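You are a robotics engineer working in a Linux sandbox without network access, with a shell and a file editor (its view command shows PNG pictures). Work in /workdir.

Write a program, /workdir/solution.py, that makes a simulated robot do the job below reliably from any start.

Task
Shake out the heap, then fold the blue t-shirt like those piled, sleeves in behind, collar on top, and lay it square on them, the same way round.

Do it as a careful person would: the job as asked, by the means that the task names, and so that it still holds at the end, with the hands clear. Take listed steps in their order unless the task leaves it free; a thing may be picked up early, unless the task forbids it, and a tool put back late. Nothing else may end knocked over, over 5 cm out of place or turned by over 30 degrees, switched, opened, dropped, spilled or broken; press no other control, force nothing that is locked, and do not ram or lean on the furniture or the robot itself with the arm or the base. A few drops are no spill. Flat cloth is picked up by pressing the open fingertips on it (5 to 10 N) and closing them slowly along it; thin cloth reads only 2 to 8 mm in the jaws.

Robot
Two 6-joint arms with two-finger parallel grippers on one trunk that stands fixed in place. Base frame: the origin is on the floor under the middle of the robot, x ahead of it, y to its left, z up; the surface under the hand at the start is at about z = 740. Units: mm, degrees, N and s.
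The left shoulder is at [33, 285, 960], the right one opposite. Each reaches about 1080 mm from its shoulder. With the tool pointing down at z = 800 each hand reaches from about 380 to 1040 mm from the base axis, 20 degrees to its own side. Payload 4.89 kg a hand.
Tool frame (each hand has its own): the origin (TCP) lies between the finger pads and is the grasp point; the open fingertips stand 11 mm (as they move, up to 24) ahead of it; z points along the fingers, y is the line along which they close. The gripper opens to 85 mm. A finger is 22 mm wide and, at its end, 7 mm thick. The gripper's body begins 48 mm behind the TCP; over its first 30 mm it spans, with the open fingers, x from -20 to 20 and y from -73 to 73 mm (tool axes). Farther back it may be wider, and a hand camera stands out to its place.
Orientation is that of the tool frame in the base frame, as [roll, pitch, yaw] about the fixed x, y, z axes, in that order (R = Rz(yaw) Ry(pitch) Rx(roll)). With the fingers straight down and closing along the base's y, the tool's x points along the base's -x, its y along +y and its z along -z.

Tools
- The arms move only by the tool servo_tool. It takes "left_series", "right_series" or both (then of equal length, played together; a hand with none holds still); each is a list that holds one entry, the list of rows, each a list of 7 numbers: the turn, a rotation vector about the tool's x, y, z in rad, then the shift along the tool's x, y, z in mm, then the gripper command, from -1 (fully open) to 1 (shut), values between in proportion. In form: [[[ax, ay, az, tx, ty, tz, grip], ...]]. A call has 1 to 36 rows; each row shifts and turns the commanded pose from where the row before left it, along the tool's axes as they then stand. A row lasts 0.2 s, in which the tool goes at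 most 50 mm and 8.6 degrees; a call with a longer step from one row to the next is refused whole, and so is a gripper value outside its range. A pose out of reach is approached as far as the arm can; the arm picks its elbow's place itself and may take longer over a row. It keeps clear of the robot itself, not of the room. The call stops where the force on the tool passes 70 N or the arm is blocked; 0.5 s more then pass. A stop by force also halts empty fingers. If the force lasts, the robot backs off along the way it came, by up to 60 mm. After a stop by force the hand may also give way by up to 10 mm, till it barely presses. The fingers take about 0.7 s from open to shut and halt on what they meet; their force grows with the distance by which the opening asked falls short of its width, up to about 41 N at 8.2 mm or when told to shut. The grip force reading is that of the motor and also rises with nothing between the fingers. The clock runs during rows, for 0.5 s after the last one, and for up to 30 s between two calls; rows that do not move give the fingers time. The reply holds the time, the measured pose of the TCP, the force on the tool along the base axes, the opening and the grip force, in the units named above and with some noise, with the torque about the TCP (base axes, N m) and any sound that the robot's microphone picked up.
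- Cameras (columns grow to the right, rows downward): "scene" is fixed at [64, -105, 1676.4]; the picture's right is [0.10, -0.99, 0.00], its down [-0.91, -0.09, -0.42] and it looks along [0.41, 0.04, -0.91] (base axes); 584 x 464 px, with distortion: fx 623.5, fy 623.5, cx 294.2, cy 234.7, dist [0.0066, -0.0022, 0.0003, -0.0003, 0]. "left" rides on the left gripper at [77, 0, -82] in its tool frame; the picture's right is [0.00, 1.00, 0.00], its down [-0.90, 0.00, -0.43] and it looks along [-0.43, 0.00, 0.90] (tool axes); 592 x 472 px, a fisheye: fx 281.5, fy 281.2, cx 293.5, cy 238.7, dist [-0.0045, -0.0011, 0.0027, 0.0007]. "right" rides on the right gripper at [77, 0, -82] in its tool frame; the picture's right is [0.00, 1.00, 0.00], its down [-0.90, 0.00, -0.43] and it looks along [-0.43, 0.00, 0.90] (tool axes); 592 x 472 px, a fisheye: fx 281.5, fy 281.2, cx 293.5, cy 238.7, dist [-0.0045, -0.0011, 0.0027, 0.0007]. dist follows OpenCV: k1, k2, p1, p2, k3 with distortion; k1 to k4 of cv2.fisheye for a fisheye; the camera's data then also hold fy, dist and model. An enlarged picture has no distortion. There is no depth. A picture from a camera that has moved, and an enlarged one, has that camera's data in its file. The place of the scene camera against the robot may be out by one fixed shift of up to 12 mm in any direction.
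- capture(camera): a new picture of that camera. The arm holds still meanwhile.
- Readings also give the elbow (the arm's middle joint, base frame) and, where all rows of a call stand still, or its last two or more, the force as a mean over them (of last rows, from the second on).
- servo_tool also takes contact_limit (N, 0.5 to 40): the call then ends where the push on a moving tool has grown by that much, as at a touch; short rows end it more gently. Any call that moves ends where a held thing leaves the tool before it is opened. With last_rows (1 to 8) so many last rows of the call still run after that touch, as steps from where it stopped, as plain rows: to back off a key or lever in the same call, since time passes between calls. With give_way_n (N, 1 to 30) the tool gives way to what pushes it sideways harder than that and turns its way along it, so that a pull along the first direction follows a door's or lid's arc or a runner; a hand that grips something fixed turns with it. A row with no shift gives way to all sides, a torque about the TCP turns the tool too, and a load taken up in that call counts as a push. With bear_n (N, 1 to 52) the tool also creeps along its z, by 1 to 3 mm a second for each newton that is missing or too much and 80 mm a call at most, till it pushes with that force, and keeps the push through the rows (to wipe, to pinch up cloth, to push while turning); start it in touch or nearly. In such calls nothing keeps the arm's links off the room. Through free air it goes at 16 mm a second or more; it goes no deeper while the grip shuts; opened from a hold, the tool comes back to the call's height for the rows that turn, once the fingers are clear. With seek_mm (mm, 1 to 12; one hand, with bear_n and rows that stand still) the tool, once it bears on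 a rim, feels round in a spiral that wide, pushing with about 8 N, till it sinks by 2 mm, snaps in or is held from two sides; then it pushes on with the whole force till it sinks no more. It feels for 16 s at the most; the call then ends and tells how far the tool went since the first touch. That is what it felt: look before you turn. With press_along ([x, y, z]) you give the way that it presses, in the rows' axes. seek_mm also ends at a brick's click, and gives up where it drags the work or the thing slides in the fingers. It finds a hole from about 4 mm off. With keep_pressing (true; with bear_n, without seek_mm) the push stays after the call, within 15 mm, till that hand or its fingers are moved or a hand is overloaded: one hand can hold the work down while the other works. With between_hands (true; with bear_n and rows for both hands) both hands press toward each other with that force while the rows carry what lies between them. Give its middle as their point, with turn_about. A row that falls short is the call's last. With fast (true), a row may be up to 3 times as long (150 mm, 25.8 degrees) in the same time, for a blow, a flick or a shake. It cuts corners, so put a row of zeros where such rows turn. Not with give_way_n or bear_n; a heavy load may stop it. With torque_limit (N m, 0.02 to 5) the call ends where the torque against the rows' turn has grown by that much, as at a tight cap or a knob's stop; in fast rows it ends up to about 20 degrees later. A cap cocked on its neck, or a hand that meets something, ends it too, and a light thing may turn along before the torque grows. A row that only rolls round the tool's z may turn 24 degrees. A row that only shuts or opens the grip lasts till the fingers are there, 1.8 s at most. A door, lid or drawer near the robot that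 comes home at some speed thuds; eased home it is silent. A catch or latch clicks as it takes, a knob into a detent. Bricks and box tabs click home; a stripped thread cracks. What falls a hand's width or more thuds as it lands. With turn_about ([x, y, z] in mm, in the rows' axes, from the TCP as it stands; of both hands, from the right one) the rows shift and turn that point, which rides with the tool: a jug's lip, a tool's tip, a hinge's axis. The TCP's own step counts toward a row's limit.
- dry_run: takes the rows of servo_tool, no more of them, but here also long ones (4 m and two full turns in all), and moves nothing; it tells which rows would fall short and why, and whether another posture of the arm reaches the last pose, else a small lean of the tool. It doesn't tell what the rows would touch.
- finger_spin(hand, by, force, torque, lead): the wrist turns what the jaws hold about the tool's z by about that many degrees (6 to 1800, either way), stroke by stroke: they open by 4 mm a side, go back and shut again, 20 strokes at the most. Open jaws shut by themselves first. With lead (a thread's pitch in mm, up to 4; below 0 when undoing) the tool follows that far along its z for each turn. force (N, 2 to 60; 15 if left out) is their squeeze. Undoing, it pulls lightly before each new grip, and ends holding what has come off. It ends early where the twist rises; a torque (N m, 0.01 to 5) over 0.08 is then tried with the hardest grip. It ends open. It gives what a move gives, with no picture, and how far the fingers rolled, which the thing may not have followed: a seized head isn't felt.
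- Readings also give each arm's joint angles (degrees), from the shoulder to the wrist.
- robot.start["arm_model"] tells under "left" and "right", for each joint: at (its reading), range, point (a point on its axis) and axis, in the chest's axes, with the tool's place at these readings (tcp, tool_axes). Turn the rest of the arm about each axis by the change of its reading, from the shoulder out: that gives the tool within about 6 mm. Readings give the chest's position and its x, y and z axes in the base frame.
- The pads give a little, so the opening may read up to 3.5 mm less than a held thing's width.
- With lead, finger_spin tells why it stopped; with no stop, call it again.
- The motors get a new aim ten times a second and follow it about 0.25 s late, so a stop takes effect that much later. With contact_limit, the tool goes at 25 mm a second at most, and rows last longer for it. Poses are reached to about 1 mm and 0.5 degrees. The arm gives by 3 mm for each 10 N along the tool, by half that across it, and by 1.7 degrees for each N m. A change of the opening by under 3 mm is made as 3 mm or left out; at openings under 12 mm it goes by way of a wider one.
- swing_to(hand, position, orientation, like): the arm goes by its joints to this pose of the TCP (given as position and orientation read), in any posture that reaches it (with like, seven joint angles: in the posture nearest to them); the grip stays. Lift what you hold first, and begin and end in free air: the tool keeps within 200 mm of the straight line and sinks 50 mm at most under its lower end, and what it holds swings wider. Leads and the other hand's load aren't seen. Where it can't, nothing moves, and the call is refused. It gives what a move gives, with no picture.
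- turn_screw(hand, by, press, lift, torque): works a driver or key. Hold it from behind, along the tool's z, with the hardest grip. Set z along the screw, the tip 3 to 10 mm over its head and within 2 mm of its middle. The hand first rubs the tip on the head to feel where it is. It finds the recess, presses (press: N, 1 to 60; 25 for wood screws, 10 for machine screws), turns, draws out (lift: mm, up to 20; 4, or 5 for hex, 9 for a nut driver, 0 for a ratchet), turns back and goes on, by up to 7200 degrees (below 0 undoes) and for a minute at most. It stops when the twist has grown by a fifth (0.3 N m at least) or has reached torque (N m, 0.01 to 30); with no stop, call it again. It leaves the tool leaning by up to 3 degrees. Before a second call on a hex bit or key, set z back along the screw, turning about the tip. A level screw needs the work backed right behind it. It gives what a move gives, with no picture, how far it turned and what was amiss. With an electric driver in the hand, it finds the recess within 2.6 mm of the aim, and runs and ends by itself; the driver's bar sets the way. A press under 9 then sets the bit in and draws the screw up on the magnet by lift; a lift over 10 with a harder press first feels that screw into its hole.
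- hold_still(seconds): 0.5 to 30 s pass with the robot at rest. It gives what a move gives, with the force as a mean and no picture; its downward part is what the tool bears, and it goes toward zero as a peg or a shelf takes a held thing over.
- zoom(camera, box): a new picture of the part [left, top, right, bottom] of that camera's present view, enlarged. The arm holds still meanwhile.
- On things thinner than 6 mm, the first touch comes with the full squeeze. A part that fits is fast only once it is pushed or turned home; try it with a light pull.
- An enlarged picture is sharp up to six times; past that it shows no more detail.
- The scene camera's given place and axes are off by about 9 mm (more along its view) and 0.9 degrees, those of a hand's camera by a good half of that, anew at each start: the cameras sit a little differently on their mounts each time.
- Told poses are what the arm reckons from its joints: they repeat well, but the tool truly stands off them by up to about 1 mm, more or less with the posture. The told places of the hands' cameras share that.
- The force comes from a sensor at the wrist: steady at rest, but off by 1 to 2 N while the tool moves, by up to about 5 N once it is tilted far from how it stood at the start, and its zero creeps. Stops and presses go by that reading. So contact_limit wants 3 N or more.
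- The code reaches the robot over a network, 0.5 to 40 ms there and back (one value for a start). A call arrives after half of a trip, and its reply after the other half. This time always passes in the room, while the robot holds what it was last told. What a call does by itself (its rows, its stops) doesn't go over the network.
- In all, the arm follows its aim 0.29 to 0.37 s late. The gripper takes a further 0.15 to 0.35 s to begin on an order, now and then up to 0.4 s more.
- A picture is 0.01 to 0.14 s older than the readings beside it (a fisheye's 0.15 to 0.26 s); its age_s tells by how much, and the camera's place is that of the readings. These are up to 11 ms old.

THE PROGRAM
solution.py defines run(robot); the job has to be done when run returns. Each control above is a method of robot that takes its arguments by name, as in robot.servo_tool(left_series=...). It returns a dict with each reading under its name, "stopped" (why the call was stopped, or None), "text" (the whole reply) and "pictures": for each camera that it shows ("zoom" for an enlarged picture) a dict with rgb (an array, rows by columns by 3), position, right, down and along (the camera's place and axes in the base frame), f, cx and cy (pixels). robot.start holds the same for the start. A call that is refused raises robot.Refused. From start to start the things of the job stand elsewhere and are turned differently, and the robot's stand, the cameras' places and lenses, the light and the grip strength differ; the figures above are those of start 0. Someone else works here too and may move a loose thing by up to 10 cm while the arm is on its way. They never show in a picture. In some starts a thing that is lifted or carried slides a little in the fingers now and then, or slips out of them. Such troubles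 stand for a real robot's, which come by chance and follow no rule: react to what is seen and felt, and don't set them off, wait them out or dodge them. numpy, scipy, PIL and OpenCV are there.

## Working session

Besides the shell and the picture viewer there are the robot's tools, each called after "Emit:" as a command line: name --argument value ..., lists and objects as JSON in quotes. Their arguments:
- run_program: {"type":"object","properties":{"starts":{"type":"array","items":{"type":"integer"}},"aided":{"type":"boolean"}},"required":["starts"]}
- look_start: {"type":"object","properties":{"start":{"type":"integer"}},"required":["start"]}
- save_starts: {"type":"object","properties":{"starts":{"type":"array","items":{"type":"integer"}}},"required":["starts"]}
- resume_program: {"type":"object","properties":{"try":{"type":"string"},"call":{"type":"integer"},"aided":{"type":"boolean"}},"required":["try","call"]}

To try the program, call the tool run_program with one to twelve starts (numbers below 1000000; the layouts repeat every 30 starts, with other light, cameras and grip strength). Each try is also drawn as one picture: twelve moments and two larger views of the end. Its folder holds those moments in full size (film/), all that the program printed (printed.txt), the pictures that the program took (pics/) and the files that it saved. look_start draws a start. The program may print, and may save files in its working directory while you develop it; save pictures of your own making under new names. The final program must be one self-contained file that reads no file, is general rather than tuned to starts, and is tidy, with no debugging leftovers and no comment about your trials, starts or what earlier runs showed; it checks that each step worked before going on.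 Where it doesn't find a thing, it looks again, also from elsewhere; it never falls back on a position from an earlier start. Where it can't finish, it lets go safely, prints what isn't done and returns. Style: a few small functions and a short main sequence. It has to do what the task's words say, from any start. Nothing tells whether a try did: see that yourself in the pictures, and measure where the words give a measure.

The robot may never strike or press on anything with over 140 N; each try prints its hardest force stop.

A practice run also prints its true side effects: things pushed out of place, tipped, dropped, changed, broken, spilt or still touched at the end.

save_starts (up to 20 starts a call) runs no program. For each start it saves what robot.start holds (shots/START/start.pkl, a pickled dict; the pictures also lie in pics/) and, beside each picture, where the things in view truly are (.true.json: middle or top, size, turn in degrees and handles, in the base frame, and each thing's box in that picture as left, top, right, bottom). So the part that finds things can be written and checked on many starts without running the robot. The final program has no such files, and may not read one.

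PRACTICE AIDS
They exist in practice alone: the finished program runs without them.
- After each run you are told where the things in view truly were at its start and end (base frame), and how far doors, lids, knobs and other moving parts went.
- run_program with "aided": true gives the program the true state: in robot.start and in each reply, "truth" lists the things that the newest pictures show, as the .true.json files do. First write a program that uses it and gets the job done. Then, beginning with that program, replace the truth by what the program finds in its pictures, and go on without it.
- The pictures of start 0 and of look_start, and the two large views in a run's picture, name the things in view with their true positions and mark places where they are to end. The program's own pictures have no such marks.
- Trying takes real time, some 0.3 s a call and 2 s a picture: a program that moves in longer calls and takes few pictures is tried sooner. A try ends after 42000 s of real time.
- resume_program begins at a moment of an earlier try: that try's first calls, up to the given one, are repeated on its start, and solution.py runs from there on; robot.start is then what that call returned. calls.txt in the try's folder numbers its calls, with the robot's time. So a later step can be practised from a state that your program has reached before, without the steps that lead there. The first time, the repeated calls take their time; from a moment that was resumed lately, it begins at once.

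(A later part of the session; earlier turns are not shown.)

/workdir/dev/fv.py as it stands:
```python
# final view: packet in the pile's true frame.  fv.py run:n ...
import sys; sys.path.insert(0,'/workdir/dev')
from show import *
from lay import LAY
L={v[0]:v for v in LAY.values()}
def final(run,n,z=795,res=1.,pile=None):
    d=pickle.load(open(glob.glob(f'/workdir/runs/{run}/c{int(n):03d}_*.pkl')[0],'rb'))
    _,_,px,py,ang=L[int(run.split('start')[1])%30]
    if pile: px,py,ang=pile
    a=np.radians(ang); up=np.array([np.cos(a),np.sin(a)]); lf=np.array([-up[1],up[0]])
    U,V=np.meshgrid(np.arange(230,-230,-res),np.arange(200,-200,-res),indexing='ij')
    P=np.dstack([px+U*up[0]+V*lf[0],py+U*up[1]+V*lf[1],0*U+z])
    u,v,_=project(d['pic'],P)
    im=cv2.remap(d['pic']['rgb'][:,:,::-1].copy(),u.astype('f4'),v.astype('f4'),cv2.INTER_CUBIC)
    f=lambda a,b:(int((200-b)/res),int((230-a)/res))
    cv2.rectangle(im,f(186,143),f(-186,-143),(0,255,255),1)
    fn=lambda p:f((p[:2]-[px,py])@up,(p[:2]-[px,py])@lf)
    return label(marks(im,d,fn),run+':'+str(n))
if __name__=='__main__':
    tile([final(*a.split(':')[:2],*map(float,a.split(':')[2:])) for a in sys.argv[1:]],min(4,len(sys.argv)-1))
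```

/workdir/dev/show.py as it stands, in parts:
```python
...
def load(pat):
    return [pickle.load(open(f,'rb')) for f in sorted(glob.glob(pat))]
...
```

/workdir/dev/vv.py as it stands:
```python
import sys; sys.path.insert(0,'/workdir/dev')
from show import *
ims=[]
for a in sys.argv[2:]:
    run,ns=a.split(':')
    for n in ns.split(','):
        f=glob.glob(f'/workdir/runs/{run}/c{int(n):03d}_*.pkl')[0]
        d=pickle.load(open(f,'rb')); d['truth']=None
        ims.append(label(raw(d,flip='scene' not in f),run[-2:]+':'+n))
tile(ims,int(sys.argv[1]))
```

```bash
cd /workdir; for s in 86 61 74 69; do echo == $s; sed -n '/^half/,$p' runs/030_start$s/log.txt | cut -c1-175 | grep -v "cap left\|cap scene"; done
```

```text
== 86
half {'left': array([ 554.3, -272.4]), 'right': array([ 332.5, -262.9])}
#91 rows 10 t=183.9 (+2.9) real 24 |l [ 558 -272  780] F[-0.4 -0.8  0.4] w46.0 |r [ 339 -263  779] F[-1.7  1.5 -1.7] w46.3 
#92 rows 3 t=185.2 (+1.3) real 46 |l [ 560 -274  766] F[ 1.  -0.8  4.5] w46.3 |r [ 338 -264  765] F[-2.7  1.   4.4] w46.8 
press left 740.0 4.1 right 739.8 6.1
#93 rows 9 t=187.7 (+2.5) real 116 |l [ 560 -253  769] F[-1.  -3.2  9.5] w5.2 |r [ 339 -243  768] F[-1.4 -2.6 10.5] w6.8 
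#94 rows 9 t=190.1 (+2.4) real 107 |l [ 563  -54 1023] F[-1.1 -0.1  0.7] w4.7 |r [ 334  -47 1025] F[ 0.6  0.2 -1.2] w4.7 
collar due [455.3 320. ] held 642.28 hang 264.28
#96 cap right [[529, -61, 1011], [399, -31, 1002], [537, 202, 749], [396, 179, 762]] [461.0, 322.0, 742.0] 0.31
collar seen [455.7 340.5]
#97 rows 10 t=193.0 (+2.9) real 123 |l [570 232 783] F[-0.9 -0.8  1.4] w5.2 |r [340 241 783] F[ 1.  -0.8  1.2] w4.7 
#98 rows 13 t=197.0 (+4.0) real 116 |l [ 574  257 1104] F[-0.3  0.   0.8] w85.3 |r [ 574 -203 1103] F[ 0.1  0.4 -0.4] w84.8 
200.0 900.0 468.0 [ 426.2 -521.3] -3.29 -372.25
#100 cap right [[536, 277, 750], [407, 256, 753], [537, 210, 746], [395, 198, 749]] [461.0, 328.0, 742.0] 0.28
=== look ['survey', 'heap', 'tip', 'ends', 'ends', 'side', 'side', 'near side', 'far side', 'half'] extent 423.7 area 101244
#101 rows 13 t=200.4 (+3.4) real 8 |l [ 452   79 1124] F[-0.2  0.   1. ] w85.3 |r [ 426 -598 1124] F[ 0.   1.3 -0.5] w84.8 
#102 cap right [[536, 277, 750], [407, 256, 753], [537, 210, 746], [395, 198, 749]] [461.0, 328.0, 742.0] 0.28
strip [470.3 341.5] 86.75 len 364.24 w [284.1 299.8] bulge 3.95 skew 1.15 letters 0
neat True
pins {'left': array([586. , 295.1]), 'right': array([350.2, 308.5])} hem 57.48 inner 73.48 bite 67.48
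#104 rows 4 t=202.5 (+2.1) real 6 |l [ 626  335 1012] F[-0.7 -0.1  0.7] w85.3 
#105 rows 14 t=205.9 (+3.4) real 30 |l [586 296 785] F[-0.7 -0.4  1.2] w68.1 |r [347 308 784] F[-0.8  0.3 -1. ] w68.1 
#106 rows 3 t=207.2 (+1.3) real 53 |l [587 297 761] F[-1.9 -0.2  7.5] w68.4 |r [350 311 762] F[-0.7 -1.4  6.1] w68.9 
press left 734.7 6.3 right 734.7 7.1
#107 rows 13 t=210.5 (+3.3) real 183 |l [586 267 771] F[-0.6  3.2 12.5] w8.1 |r [349 282 771] F[ 0.4  4.8 10. ] w6.8 
snap pinched
#109 cap right [[539, 264, 763], [409, 257, 750], [537, 213, 746], [396, 202, 750]] [455.0, 292.0, 760.0] 0.25
pile [ 428.7 -520.3] -3.34 352.66 277.41
#110 rows 17 t=214.7 (+4.2) real 161 |l [ 228 -384 1131] F[ 0.4 -4.2 -1.6] w7.3 |r [ 223 -627 1139] F[-4.4  3.7 -3.1] w4.7 
#111 rows 17 t=218.8 (+4.1) real 152 |l [ 544 -399  832] F[-0.5 -0.5  4. ] w7.3 |r [ 537 -644  834] F[-1.   1.2  1.4] w4.7 
snap landed
#113 cap right [[551, -446, 822], [503, -583, 797], [420, -475, 798], [449, -562, 792]] [525.0, -535.0, 825.0] 0.24
#114 rows 4 t=220.7 (+1.9) real 80 |l [ 598 -402  829] F[-0.8 -0.3  2.1] w30.4 |r [ 593 -649  824] F[-0.2  1.1 -0.9] w29.6 
snap swept
#116 cap right [[579, -455, 796], [503, -582, 799], [420, -475, 798], [449, -562, 792]] [586.0, -544.0, 793.0] 0.26
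#117 rows 23 t=226.1 (+5.4) real 64 |l [ 574  257 1106] F[-0.5 -0.2  0.9] w85.3 |r [ 429 -598 1124] F[-0.2  0.3 -1.6] w85.3 
snap end
#120 cap right [[579, -454, 796], [503, -582, 799], [419, -475, 798], [449, -562, 792]] [586.0, -544.0, 793.0] 0.27
topped over 0.0 print 783 698 [-6.  -0.2] [-7.3 -9.2]
slope 0.03
#121 rows 10 t=229.0 (+2.9) real 6 |r [ 429 -443 1124] F[-0.3  1.  -1.1] w85.3 
snap turned
#122 cap right [[579, -454, 796], [503, -582, 799], [419, -475, 798], [449, -562, 792]] [586.0, -544.0, 793.0] 0.27
#123 rows 4 t=230.5 (+1.5) real 3 |r [ 518 -719  933] F[ 0.4  1.3 -1.2] w85.3 
snap turned
#124 cap right [[579, -454, 796], [503, -582, 799], [419, -475, 798], [449, -562, 792]] [586.0, -544.0, 793.0] 0.27
#125 rows 6 t=232.4 (+1.9) real 6 |l [ 574  257 1106] F[-0.2  0.3  0.7] w85.3 |r [ 573 -199 1100] F[ 0.6  0.6 -0.7] w85.3 
finished ['survey', 'heap', 'tip', 'ends', 'ends', 'side', 'side', 'near side', 'far side', 'half', 'pile'] 7068.68
== 61
half {'left': array([ 688.7, -112.6]), 'right': array([ 485.5, -108.5])}
#79 rows 10 t=159.9 (+2.7) real 25 |l [ 692 -114  781] F[-0.4  0.2 -0.6] w46.3 |r [ 483 -110  780] F[-0.1  1.2  0.6] w46.3 
#80 rows 3 t=161.2 (+1.3) real 50 |l [ 691 -114  764] F[-1.   2.   3.5] w46.8 |r [ 484 -109  764] F[-0.6  0.1  3.5] w46.3 
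press left 738.2 4.1 right 738.2 2.9
#81 rows 9 t=164.2 (+3.0) real 156 |l [691 -92 767] F[-0.6 -1.7  7.1] w7.2 |r [485 -87 767] F[ 0.5 -1.1 11.5] w6.7 
#82 rows 9 t=167.5 (+3.3) real 129 |l [ 696  -52 1027] F[-0.7  1.4 -0.5] w5.5 |r [ 482  -48 1027] F[ 0.7 -0.3 -0.6] w4.8 
collar due [600.  320.1] held 646.18 hang 268.18
#84 cap right [[647, -5, 1014], [559, -39, 998], [680, 189, 746], [542, 191, 758]] [616.0, 310.0, 742.0] 0.31
collar seen [600.2 326.2]
#85 rows 10 t=170.5 (+3.0) real 111 |l [703 224 783] F[-1.2 -0.6  0.5] w6.0 |r [491 227 781] F[0.8 0.1 1.1] w5.3 
#86 rows 13 t=174.7 (+4.2) real 97 |l [ 756  396 1104] F[-0.3  0.2  0.5] w85.2 |r [ 732   -2 1104] F[0.2 0.9 0. ] w85.2 
440.0 1152.0 606.0 [ 788.4 -361.4] 17.23 -173.39
#88 cap right [[629, 253, 747], [566, 226, 749], [680, 196, 745], [542, 206, 753]] [618.0, 317.0, 742.0] 0.28
=== look ['survey', 'heap', 'tip', 'ends', 'side', 'side', 'near side', 'far side', 'half'] extent 441.56 area 103380
#89 rows 14 t=179.2 (+4.5) real 13 |l [ 599   66 1123] F[-0.9 -0.2 -0.8] w85.2 |r [ 790 -437 1125] F[0.9 0.6 0.5] w85.2 
#90 cap right [[629, 253, 747], [566, 226, 749], [680, 196, 745], [542, 206, 753]] [618.0, 317.0, 742.0] 0.28
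strip [615.8 330.6] 87.25 len 369.1 w [280.3 281.1] bulge 2.46 skew 2.2 letters 0
neat True
pins {'left': array([729.7, 280.4]), 'right': array([497.7, 291.6])} hem 67.19 inner 83.19 bite 77.19
#92 rows 4 t=181.9 (+2.7) real 7 |l [ 769  319 1016] F[ 0.1  1.3 -1. ] w85.2 
#93 rows 13 t=186.0 (+4.1) real 12 |l [731 281 784] F[ 0.   0.4 -0.9] w77.3 |r [498 291 784] F[0.6 0.7 0.5] w77.3 
#94 rows 3 t=187.3 (+1.3) real 46 |l [730 282 757] F[-0.3  0.3  2.1] w78.0 |r [497 294 758] F[ 0.  -0.4  5.9] w78.5 
press left 731.9 3.0 right 731.9 5.4
#95 rows 14 t=190.7 (+3.4) real 225 |l [729 247 769] F[-0.8  1.9  3.4] w7.9 |r [496 260 771] F[ 1.1  3.6 10.3] w7.9 
snap pinched
#97 cap right [[632, 252, 752], [566, 223, 752], [679, 196, 745], [543, 204, 757]] [613.0, 273.0, 759.0] 0.24
pile [ 788.8 -361.3] 17.4 358.08 282.25
#98 rows 17 t=194.8 (+4.1) real 210 |l [ 505 -320 1136] F[ 0.3 -0.7 -2. ] w6.7 |r [ 586 -553 1133] F[-0.2  1.6 -0.2] w6.5 
#99 rows 18 t=199.0 (+4.2) real 203 |l [ 844 -211  831] F[ 0.6 -1.9 -0.4] w7.2 |r [ 924 -441  834] F[-0.5  0.8  2.1] w6.5 
snap landed
#101 cap right [[891, -304, 824], [873, -376, 794], [774, -318, 803], [850, -397, 795]] [867.0, -333.0, 831.0] 0.24
#102 rows 4 t=201.2 (+2.2) real 92 |l [ 883 -185  830] F[ 1.4 -0.9 -0.6] w30.0 |r [ 975 -426  825] F[-1.1  0.4  0.3] w30.5 
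snap swept
#104 cap right [[904, -305, 797], [873, -375, 796], [774, -318, 803], [850, -397, 795]] [943.0, -317.0, 789.0] 0.28
#105 rows 26 t=207.1 (+5.9) real 64 |l [ 754  395 1105] F[ 0.2  1.3 -1. ] w85.2 |r [ 789 -438 1124] F[-0.5  0.7 -0.1] w84.7 
snap end
#108 cap right [[904, -305, 797], [873, -376, 796], [773, -318, 802], [850, -397, 795]] [943.0, -317.0, 789.0] 0.27
topped over 0.0 print 797 721 [-5.4 -0.2] [ 0.6 -1.5]
slope 0.01
#109 rows 10 t=210.0 (+2.9) real 9 |r [ 789 -283 1124] F[0.2 0.6 0.6] w84.7 
snap turned
#110 cap right [[904, -305, 797], [873, -376, 796], [773, -318, 802], [850, -397, 795]] [943.0, -317.0, 789.0] 0.27
#111 rows 4 t=212.3 (+2.3) real 6 |r [ 878 -560  934] F[-0.1  1.1 -0.6] w84.7 
snap turned
#112 cap right [[904, -305, 797], [873, -376, 796], [773, -318, 802], [850, -397, 795]] [943.0, -317.0, 789.0] 0.27
#113 rows 7 t=215.3 (+3.0) real 8 |l [ 757  395 1104] F[-0.4  0.7 -0.5] w85.2 |r [ 733   -7 1105] F[ 0.9  1.3 -0.2] w84.7 
finished ['survey', 'heap', 'tip', 'ends', 'side', 'side', 'near side', 'far side', 'half', 'pile'] 6539.8
== 74
half {'left': array([704.7, 113.8]), 'right': array([486.8, 111.6])}
#91 rows 10 t=183.4 (+2.8) real 22 |l [706 113 782] F[ 0.1 -0.6  0. ] w46.3 |r [486 111 781] F[-0.6  0.3  0. ] w46.1 
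#92 rows 3 t=184.7 (+1.3) real 42 |l [706 113 765] F[-0.1 -1.1  4.9] w46.8 |r [485 110 764] F[-1.7  0.7  2.1] w46.3 
press left 737.9 4.9 right 737.9 2.1
#93 rows 3 t=185.9 (+1.2) real 45 |l [706 113 764] F[-2.1  0.7 11.4] w47.5 |r [486 111 763] F[-4.1  1.  10.5] w47.5 
press left 736.9 11.4 right 736.1 10.5
#94 rows 9 t=188.3 (+2.4) real 101 |l [707 134 768] F[-1.5 -3.  14. ] w4.1 |r [486 131 767] F[-1.  -3.7 15.5] w7.7 
#95 rows 10 t=190.9 (+2.6) real 117 |l [ 709   90 1025] F[-0.5  0.1 -0.5] w4.1 |r [ 483   88 1025] F[-0.5  0.7 -0.1] w6.7 
collar due [589.2 458.2] held 645.72 hang 267.72
#97 cap right [[665, 88, 1025], [538, 77, 1008], [644, 321, 757], [500, 313, 757]] [569.0, 453.0, 742.0] 0.31
collar seen [588.7 483. ]
#98 rows 10 t=193.9 (+3.0) real 136 |l [707 384 781] F[-0.7 -0.6  0.9] w4.1 |r [477 380 781] F[0.  0.4 0.3] w6.7 
#99 rows 13 t=198.6 (+4.7) real 100 |l [ 751  610 1103] F[ 0.  -0.2  0. ] w85.2 |r [ 536  210 1104] F[-0.7  0.7  0.3] w85.2 
432.0 1150.0 820.0 [ 811.7 -103.8] -1.76 41.15
#101 cap right [[656, 422, 749], [536, 432, 753], [645, 331, 752], [500, 327, 749]] [570.0, 461.0, 742.0] 0.28
=== look ['survey', 'heap', 'tip', 'ends', 'ends', 'side', 'side', 'near side', 'far side', 'half'] extent 428.22 area 98728
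#102 rows 15 t=203.2 (+4.6) real 13 |l [ 577  214 1122] F[ 0.  -0.2  0. ] w85.2 |r [ 812 -179 1124] F[-0.7  0.4 -0.3] w85.2 
#103 cap right [[656, 422, 749], [536, 432, 753], [645, 331, 752], [500, 327, 749]] [570.0, 461.0, 742.0] 0.28
strip [578.7 482.8] 91.0 len 369.04 w [297.6 292.5] bulge 2.48 skew 0.2 letters 0
neat True
pins {'left': array([704.3, 440.4]), 'right': array([454.8, 436.1])} hem 67.09 inner 83.09 bite 77.09
#105 rows 4 t=205.8 (+2.6) real 7 |l [ 743  479 1016] F[ 0.2  0.1 -0.6] w85.2 
#106 rows 12 t=209.7 (+3.9) real 37 |l [705 442 784] F[ 0.  -0.4  0. ] w77.3 |r [443 434 778] F[-0.7  1.8 -0.5] w77.3 
#107 rows 3 t=210.9 (+1.2) real 47 |l [704 442 757] F[0.1 0.5 4.1] w77.5 |r [442 438 758] F[-0.4  1.3  0.4] w77.5 
press left 731.7 4.1 right 737.3 0.9
#108 rows 3 t=212.1 (+1.2) real 50 |l [705 443 756] F[-1.9  0.   9.8] w78.7 |r [442 438 757] F[-0.8  0.   1.9] w77.5 
press left 730.5 9.8 right 735.2 2.4
#109 rows 3 t=213.4 (+1.3) real 52 |l [704 443 756] F[ 0.5  0.2 11.1] w79.7 |r [442 438 757] F[-0.7  1.   5.3] w78.5 
press left 731.0 11.1 right 733.5 5.8
#110 rows 14 t=217.4 (+4.0) real 171 |l [705 407 768] F[-0.1  3.6 10.8] w8.4 |r [444 402 767] F[-0.7  3.4  4.3] w7.9 
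snap pinched
#112 cap right [[662, 409, 766], [533, 425, 757], [645, 330, 753], [503, 326, 749]] [564.0, 426.0, 768.0] 0.25
pile [ 811.5 -105.3] -1.64 354.77 279.08
#113 rows 15 t=221.2 (+3.8) real 132 |l [ 559   27 1135] F[ 0.3 -0.3 -0.6] w6.0 |r [ 552 -225 1139] F[-1.2  2.  -1.3] w6.5 
#114 rows 18 t=225.4 (+4.2) real 149 |l [915  21 834] F[-0.7 -0.9  0.7] w6.5 |r [ 912 -234  833] F[-0.7  1.8  2.5] w6.7 
snap landed
#116 cap right [[921, -26, 829], [931, -162, 813], [806, -54, 806], [821, -173, 797]] [899.0, -126.0, 835.0] 0.25
#117 rows 4 t=227.5 (+2.1) real 84 |l [967  20 829] F[-0.6 -0.5  0.3] w30.5 |r [ 966 -237  826] F[-1.4  0.7  0.6] w29.5 
snap swept
#119 cap right [[949, -32, 797], [932, -165, 792], [805, -54, 806], [820, -173, 797]] [953.0, -139.0, 795.0] 0.27
#120 rows 23 t=232.9 (+5.4) real 45 |l [ 751  611 1102] F[ 0.  -0.7 -0.2] w85.2 |r [ 809 -183 1123] F[-0.3  0.6  0.2] w85.2 
snap end
#123 cap right [[949, -32, 798], [932, -165, 792], [805, -54, 806], [820, -173, 797]] [953.0, -139.0, 795.0] 0.27
topped over 0.0 print 799 688 [-5.6  0.2] [-17.2 -23.9]
slope -0.02
#124 rows 10 t=235.9 (+3.0) real 7 |r [ 808  -30 1123] F[-0.6  1.   0. ] w85.2 
snap turned
#125 cap right [[949, -32, 798], [932, -165, 792], [805, -54, 806], [820, -173, 797]] [953.0, -139.0, 795.0] 0.27
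#126 rows 4 t=238.2 (+2.3) real 6 |r [ 900 -303  934] F[-0.9  0.5 -0.2] w85.2 
snap turned
#127 cap right [[949, -32, 798], [932, -165, 792], [805, -54, 806], [820, -173, 797]] [953.0, -139.0, 795.0] 0.27
#128 rows 8 t=241.4 (+3.2) real 8 |l [ 751  611 1102] F[ 0.1 -0.3  0. ] w85.2 |r [ 540  207 1103] F[-0.3  1.4 -0.3] w85.2 
finished ['survey', 'heap', 'tip', 'ends', 'ends', 'side', 'side', 'near side', 'far side', 'half', 'pile'] 7090.26
== 69
half {'left': array([616.9,  -8.1]), 'right': array([400.3,  -6.8])}
#79 rows 10 t=164.3 (+2.8) real 27 |l [619  -9 783] F[ 0.  -0.4  0.2] w45.9 |r [400  -6 780] F[ 0.5 -0.1  0.6] w45.9 
#80 rows 3 t=165.6 (+1.3) real 53 |l [619  -9 764] F[-1.2 -0.7  6. ] w46.4 |r [399  -8 764] F[0.9 0.5 4. ] w46.4 
press left 737.9 5.8 right 737.9 3.4
#81 rows 9 t=168.8 (+3.2) real 156 |l [619  12 768] F[-2.1 -2.4 11.8] w4.1 |r [399  15 767] F[-0.6 -1.8 12.8] w3.5 
#82 rows 9 t=171.3 (+2.5) real 110 |l [ 622  -15 1025] F[ 0.  -0.6 -0.3] w3.5 |r [ 396  -16 1024] F[ 0.7  0.5 -0.6] w3.5 
collar due [509.  356.3] held 644.54 hang 266.54
#84 cap right [[581, -4, 1028], [404, 20, 990], [576, 226, 751], [444, 220, 758]] [512.0, 349.0, 742.0] 0.32
collar seen [509.  361.9]
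#85 rows 10 t=174.2 (+2.9) real 114 |l [623 260 783] F[-0.1 -1.   0.8] w3.5 |r [397 260 782] F[ 0.8 -1.4  1.3] w3.5 
#86 rows 13 t=178.1 (+3.9) real 107 |l [ 663  491 1104] F[ 0.4 -0.2 -0.3] w85.3 |r [ 646  109 1104] F[ 0.   0.4 -0.4] w85.3 
350.0 1058.0 702.0 [ 649.  -204.2] 1.74 -60.73
#88 cap right [[579, 304, 758], [400, 276, 750], [576, 239, 746], [440, 239, 749]] [512.0, 361.0, 742.0] 0.29
=== look ['survey', 'heap', 'tip', 'ends', 'side', 'side', 'near side', 'far side', 'half'] extent 438.91 area 104692
#89 rows 15 t=182.9 (+4.8) real 8 |l [ 509  114 1125] F[-0.3  0.  -0.2] w85.3 |r [ 650 -280 1124] F[ 0.7  0.3 -0.3] w85.3 
#90 cap right [[579, 304, 758], [400, 276, 750], [576, 239, 746], [440, 239, 749]] [512.0, 361.0, 742.0] 0.29
strip [511.9 376.6] 90.5 len 370.24 w [278.4 284.8] bulge 3.94 skew 1.64 letters 0
neat True
pins {'left': array([627.4, 331.8]), 'right': array([397.1, 329.8])} hem 69.48 inner 85.48 bite 79.48
#92 rows 4 t=185.6 (+2.7) real 7 |l [ 667  372 1016] F[ 0.2 -0.1 -0.6] w85.3 
#93 rows 11 t=188.7 (+3.1) real 21 |l [628 331 785] F[ 0.7 -0.6  0.5] w79.9 |r [394 330 787] F[ 0.4  0.6 -1.1] w80.5 
#94 rows 3 t=190.0 (+1.3) real 50 |l [628 334 757] F[-0.6 -0.5  6.9] w80.7 |r [396 332 758] F[-1.1 -0.4  6.1] w81.3 
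press left 731.2 6.4 right 731.2 7.2
#95 rows 15 t=194.4 (+4.4) real 304 |l [630 298 772] F[ 2.3  1.7 11.8] w7.3 |r [397 296 772] F[0.5 3.7 9.2] w8.1 
snap pinched
#97 cap right [[583, 294, 761], [400, 273, 745], [574, 240, 746], [441, 240, 750]] [515.0, 314.0, 770.0] 0.24
pile [ 648.8 -202.8] 1.55 351.96 276.49
#98 rows 14 t=198.9 (+4.5) real 234 |l [ 392  -92 1132] F[-0.7 -0.9 -0.4] w6.5 |r [ 396 -327 1137] F[ 0.7  1.3 -1.5] w7.3 
#99 rows 18 t=203.2 (+4.3) real 212 |l [748 -78 833] F[-0.2 -0.9  2.8] w6.5 |r [ 756 -316  835] F[0.3 0.9 1.6] w7.6 
snap landed
#101 cap right [[757, -127, 811], [744, -315, 794], [670, -148, 811], [682, -258, 804]] [738.0, -197.0, 836.0] 0.24
#102 rows 4 t=206.1 (+2.9) real 139 |l [805 -79 823] F[0.3 0.2 0.4] w30.5 |r [ 811 -316  823] F[ 0.2 -0.2  0.1] w30.5 
snap swept
#104 cap right [[766, -130, 796], [744, -314, 798], [670, -149, 811], [682, -258, 805]] [811.0, -195.0, 789.0] 0.28
#105 rows 23 t=211.4 (+5.3) real 44 |l [ 661  491 1105] F[ 0.4 -0.2  0.2] w85.3 |r [ 647 -281 1123] F[ 0.6 -0.1 -0.5] w84.8 
snap end
#108 cap right [[766, -130, 796], [743, -314, 799], [670, -149, 811], [681, -258, 805]] [811.0, -195.0, 789.0] 0.28
topped over 0.0 print 760 727 [-6.  -0.3] [-0.5 -6.5]
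slope -0.08
#109 rows 10 t=214.4 (+3.0) real 6 |r [ 649 -126 1125] F[0.  0.1 0.3] w84.8 
snap turned
#110 cap right [[766, -130, 796], [743, -314, 799], [670, -149, 811], [681, -258, 805]] [811.0, -195.0, 789.0] 0.28
#111 rows 4 t=216.1 (+1.7) real 6 |r [ 739 -402  934] F[ 0.5  0.4 -0.8] w84.8 
snap turned
#112 cap right [[766, -130, 796], [743, -314, 799], [670, -149, 811], [681, -258, 805]] [811.0, -195.0, 789.0] 0.28
#113 rows 6 t=218.0 (+1.9) real 7 |l [ 664  493 1104] F[-0.2  0.4 -0.2] w85.3 |r [ 644  111 1104] F[-0.5  0.6 -0.2] w84.8 
finished ['survey', 'heap', 'tip', 'ends', 'side', 'side', 'near side', 'far side', 'half', 'pile'] 6599.84
```

```bash
cd /workdir; python dev/fv.py 030_start86:120:797 030_start61:108:797 030_start74:123:797 030_start69:108:797; cp out/m.png out/m1.png; python dev/vv.py 4 030_start86:124 030_start61:112 030_start74:127 030_start69:112 030_start86:118 030_start61:106 030_start74:121 030_start69:106; cp out/m.png out/m2.png; python dev/t10.py '030_start86' 030_start61 030_start74 030_start69
```

```text
030_start61 [610.3 332.1] 86.8 369.6 [280. 280.] 2.6 3.3 [618.0, 317.0, 742.0]
030_start69 [507.  373.3] 90.5 369.7 [278. 286.] 4.7 2.3 [512.0, 361.0, 742.0]
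030_start74 [579.3 483.5] 91.0 368.0 [298. 293.] 2.5 0.6 [570.0, 461.0, 742.0]
030_start86 [468.4 343.5] 86.5 364.2 [285. 299.] 3.3 0.5 [461.0, 328.0, 742.0]
```

View /workdir/out/m1.png

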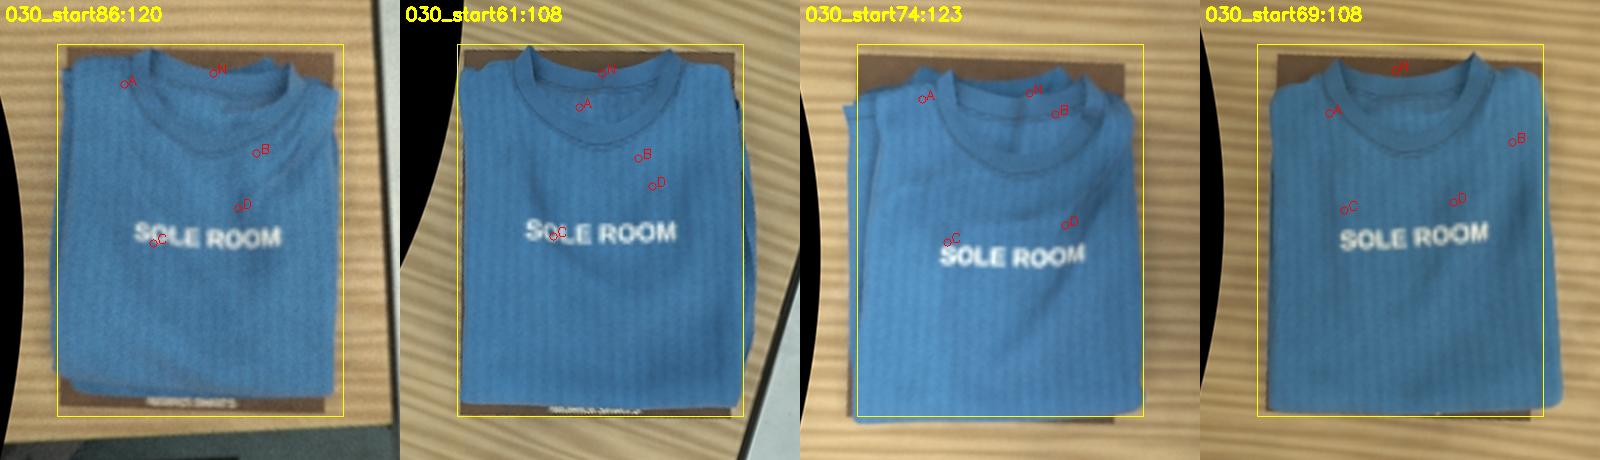

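View /workdir/out/m2.png

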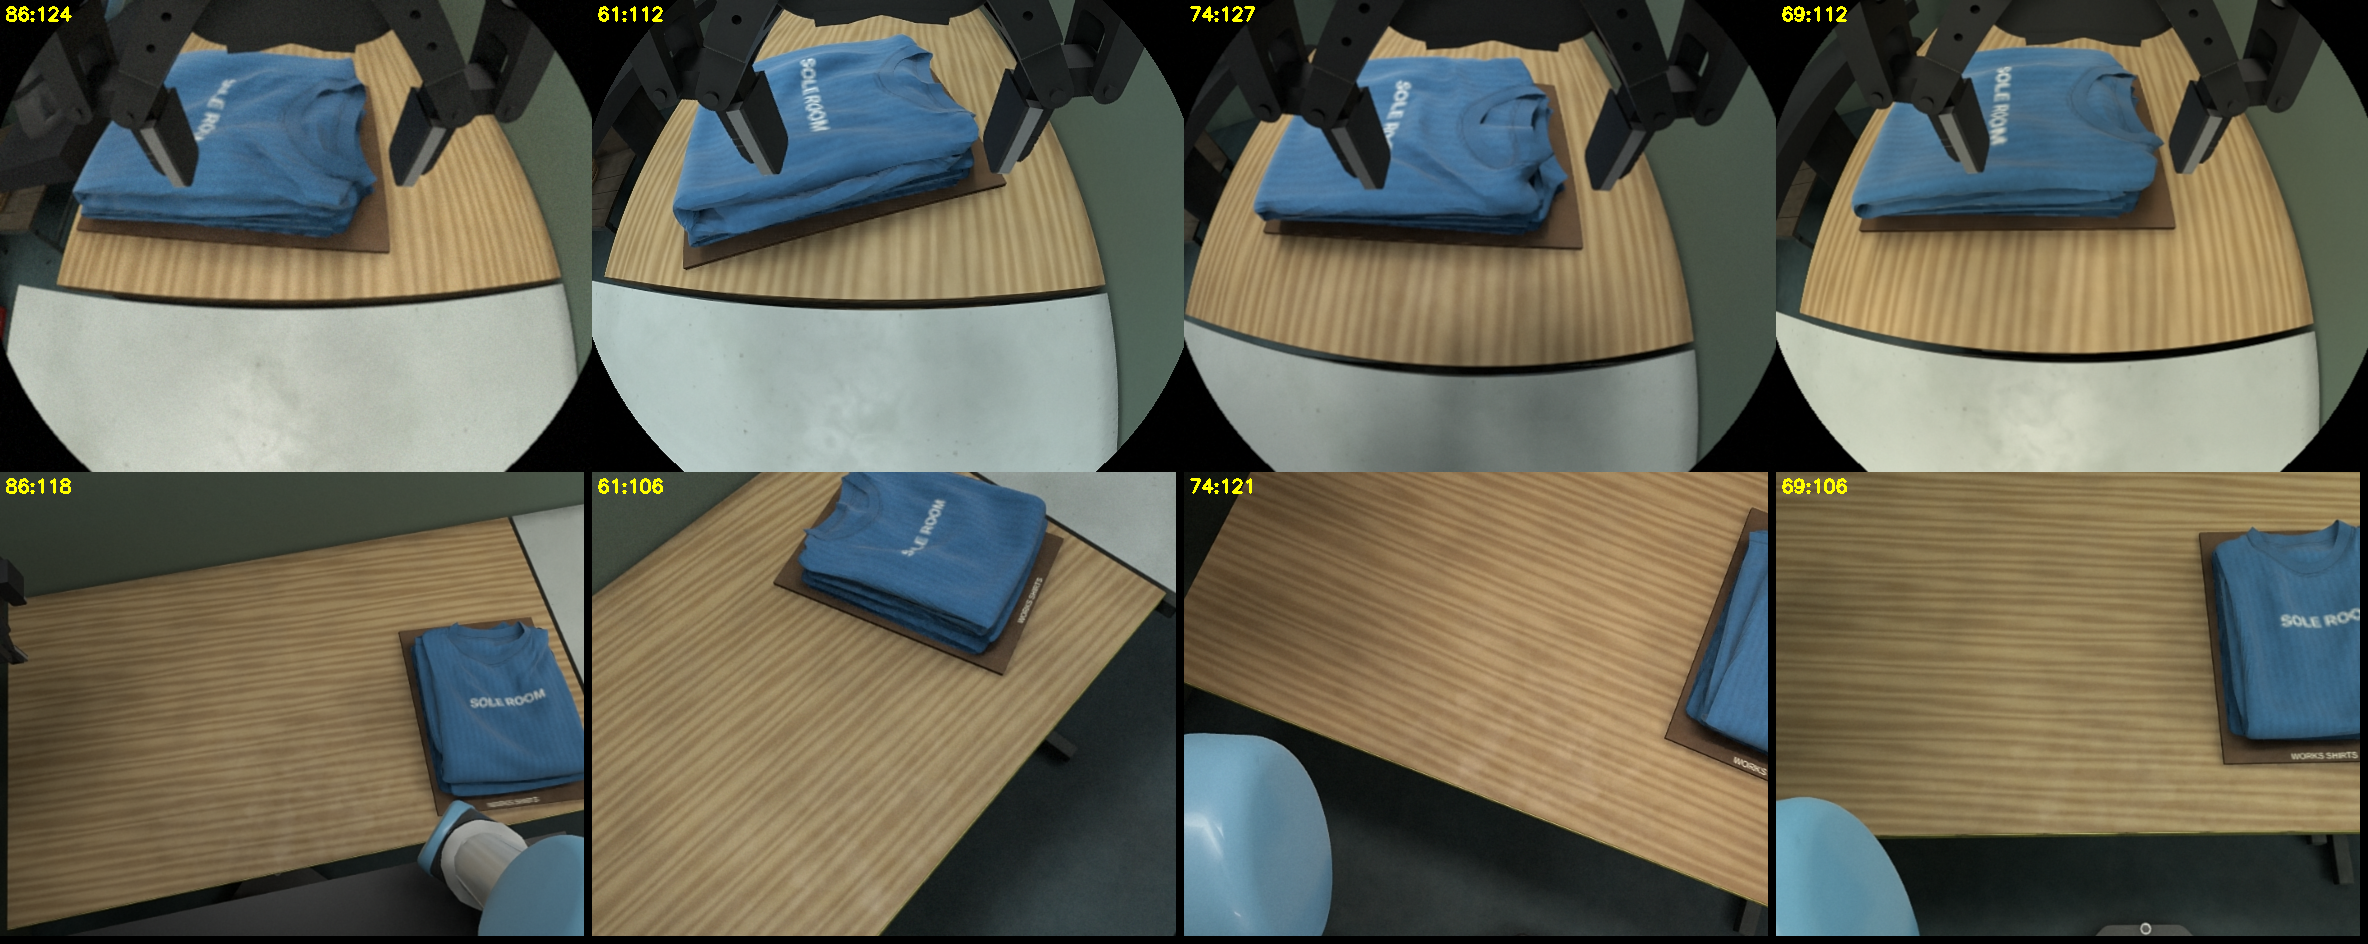

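View /workdir/out/m.png

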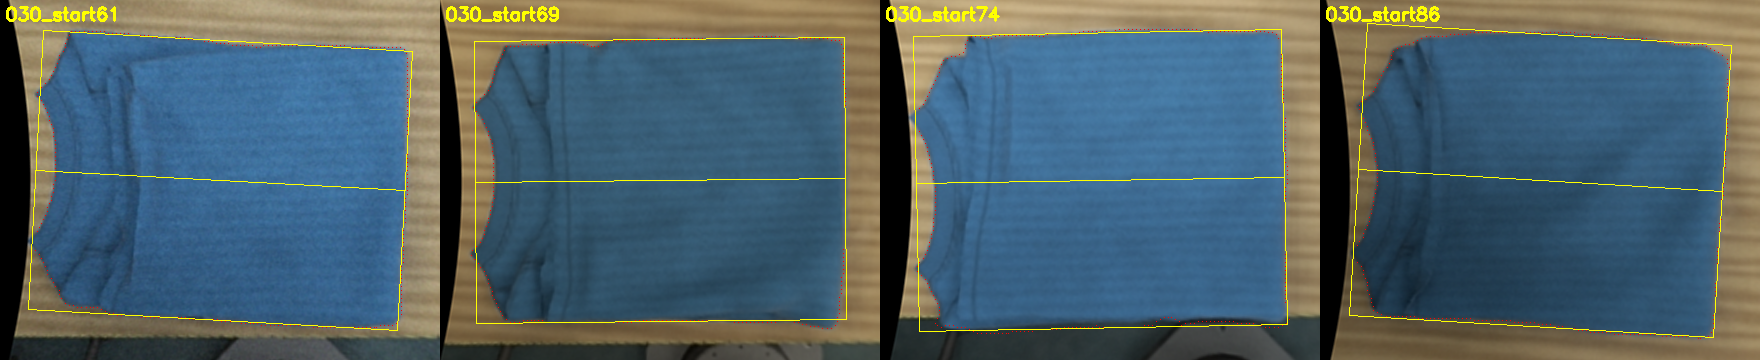

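```bash
cd /workdir; python - <<'E'
import pickle,json
for r,n in (('030_start86',120),('030_start61',108),('030_start74',123),('030_start69',108),('026_start42',26)):
    print(pickle.load(open(f'runs/{r}/c{n:03d}_right.pkl','rb'))['truth'])
print(json.load(open('shots/9/pics/000_right.true.json')))
E
ls runs/030_start86/pics | tail -5; ls runs/030_start86 | grep -v pkl
```

```text
{'name': 'blue works t-shirt', 'centre': [417.0, -519.0, 801.0], 'corners': [[258.0, -642.0, 791.0], [571.0, -654.0, 791.0], [597.0, -398.0, 791.0], [295.0, -365.0, 796.0]], 'top_z': 833.0, 'own_corners': [[579.0, -454.0, 796.0], [503.0, -582.0, 799.0], [419.0, -475.0, 798.0], [449.0, -562.0, 792.0]], 'lies_open': 0.27, 'neck': [586.0, -544.0, 793.0]}
{'name': 'blue works t-shirt', 'centre': [779.0, -369.0, 800.0], 'corners': [[600.0, -279.0, 814.0], [685.0, -538.0, 796.0], [970.0, -436.0, 808.0], [903.0, -189.0, 806.0]], 'top_z': 836.0, 'own_corners': [[904.0, -305.0, 797.0], [873.0, -376.0, 796.0], [773.0, -318.0, 802.0], [850.0, -397.0, 795.0]], 'lies_open': 0.27, 'neck': [943.0, -317.0, 789.0]}
{'name': 'blue works t-shirt', 'centre': [789.0, -113.0, 799.0], 'corners': [[640.0, 26.0, 812.0], [642.0, -246.0, 801.0], [950.0, -240.0, 799.0], [949.0, 40.0, 791.0]], 'top_z': 835.0, 'own_corners': [[949.0, -32.0, 798.0], [932.0, -165.0, 792.0], [805.0, -54.0, 806.0], [820.0, -173.0, 797.0]], 'lies_open': 0.27, 'neck': [953.0, -139.0, 795.0]}
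{'name': 'blue works t-shirt', 'centre': [633.0, -209.0, 799.0], 'corners': [[469.0, -76.0, 796.0], [496.0, -362.0, 798.0], [813.0, -325.0, 803.0], [792.0, -64.0, 790.0]], 'top_z': 826.0, 'own_corners': [[766.0, -130.0, 796.0], [743.0, -314.0, 799.0], [670.0, -149.0, 811.0], [681.0, -258.0, 805.0]], 'lies_open': 0.28, 'neck': [811.0, -195.0, 789.0]}
{'name': 'blue works t-shirt', 'centre': [704.0, -308.0, 799.0], 'corners': [[539.0, -427.0, 799.0], [857.0, -456.0, 791.0], [888.0, -207.0, 789.0], [571.0, -158.0, 795.0]], 'top_z': 826.0, 'own_corners': [[859.0, -292.0, 796.0], [837.0, -366.0, 796.0], [743.0, -236.0, 801.0], [727.0, -381.0, 797.0]], 'lies_open': 0.27, 'neck': [875.0, -323.0, 794.0]}
{'time_s': 0.0, 'things': [{'name': 'blue works t-shirt', 'centre': [538.0, 156.0, 786.0], 'corners': [[425.0, 109.0, 808.0], [588.0, 26.0, 755.0], [648.0, 214.0, 745.0], [539.0, 282.0, 749.0]], 'top_z': 881.0, 'own_corners': [[614.0, 80.0, 742.0], [591.0, 109.0, 741.0], [643.0, 157.0, 770.0], [637.0, 144.0, 744.0]], 'lies_open': 0.12, 'neck': [492.0, 198.0, 819.0], 'box': [364, 81, 519, 233]}, {'name': 'folded blue t-shirt', 'centre': [652.0, -205.0, 777.0], 'size': [286.0, 372.0, 20.0], 'yaw': -88.0, 'tilt': 0, 'foot_top_z': [768.0, 787.0], 'box': [126, 116, 315, 324]}, {'name': 'folded blue t-shirt', 'centre': [669.0, -199.0, 757.0], 'size': [286.0, 372.0, 20.0], 'yaw': -91.0, 'tilt': 0, 'foot_top_z': [744.0, 770.0], 'box': [308, 126, 318, 275]}, {'name': 'shirt board', 'centre': [648.0, -201.0, 744.0], 'size': [300.0, 405.0, 8.0], 'yaw': -89.0, 'tilt': 0, 'foot_top_z': [740.0, 748.0], 'box': [127, 98, 325, 323]}]}
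148_right.png
150_right.json
150_right.png
152_right.json
152_right.png
calls.txt
film
film.png
log.txt
pics
printed.txt
solution.py
texts.txt
```

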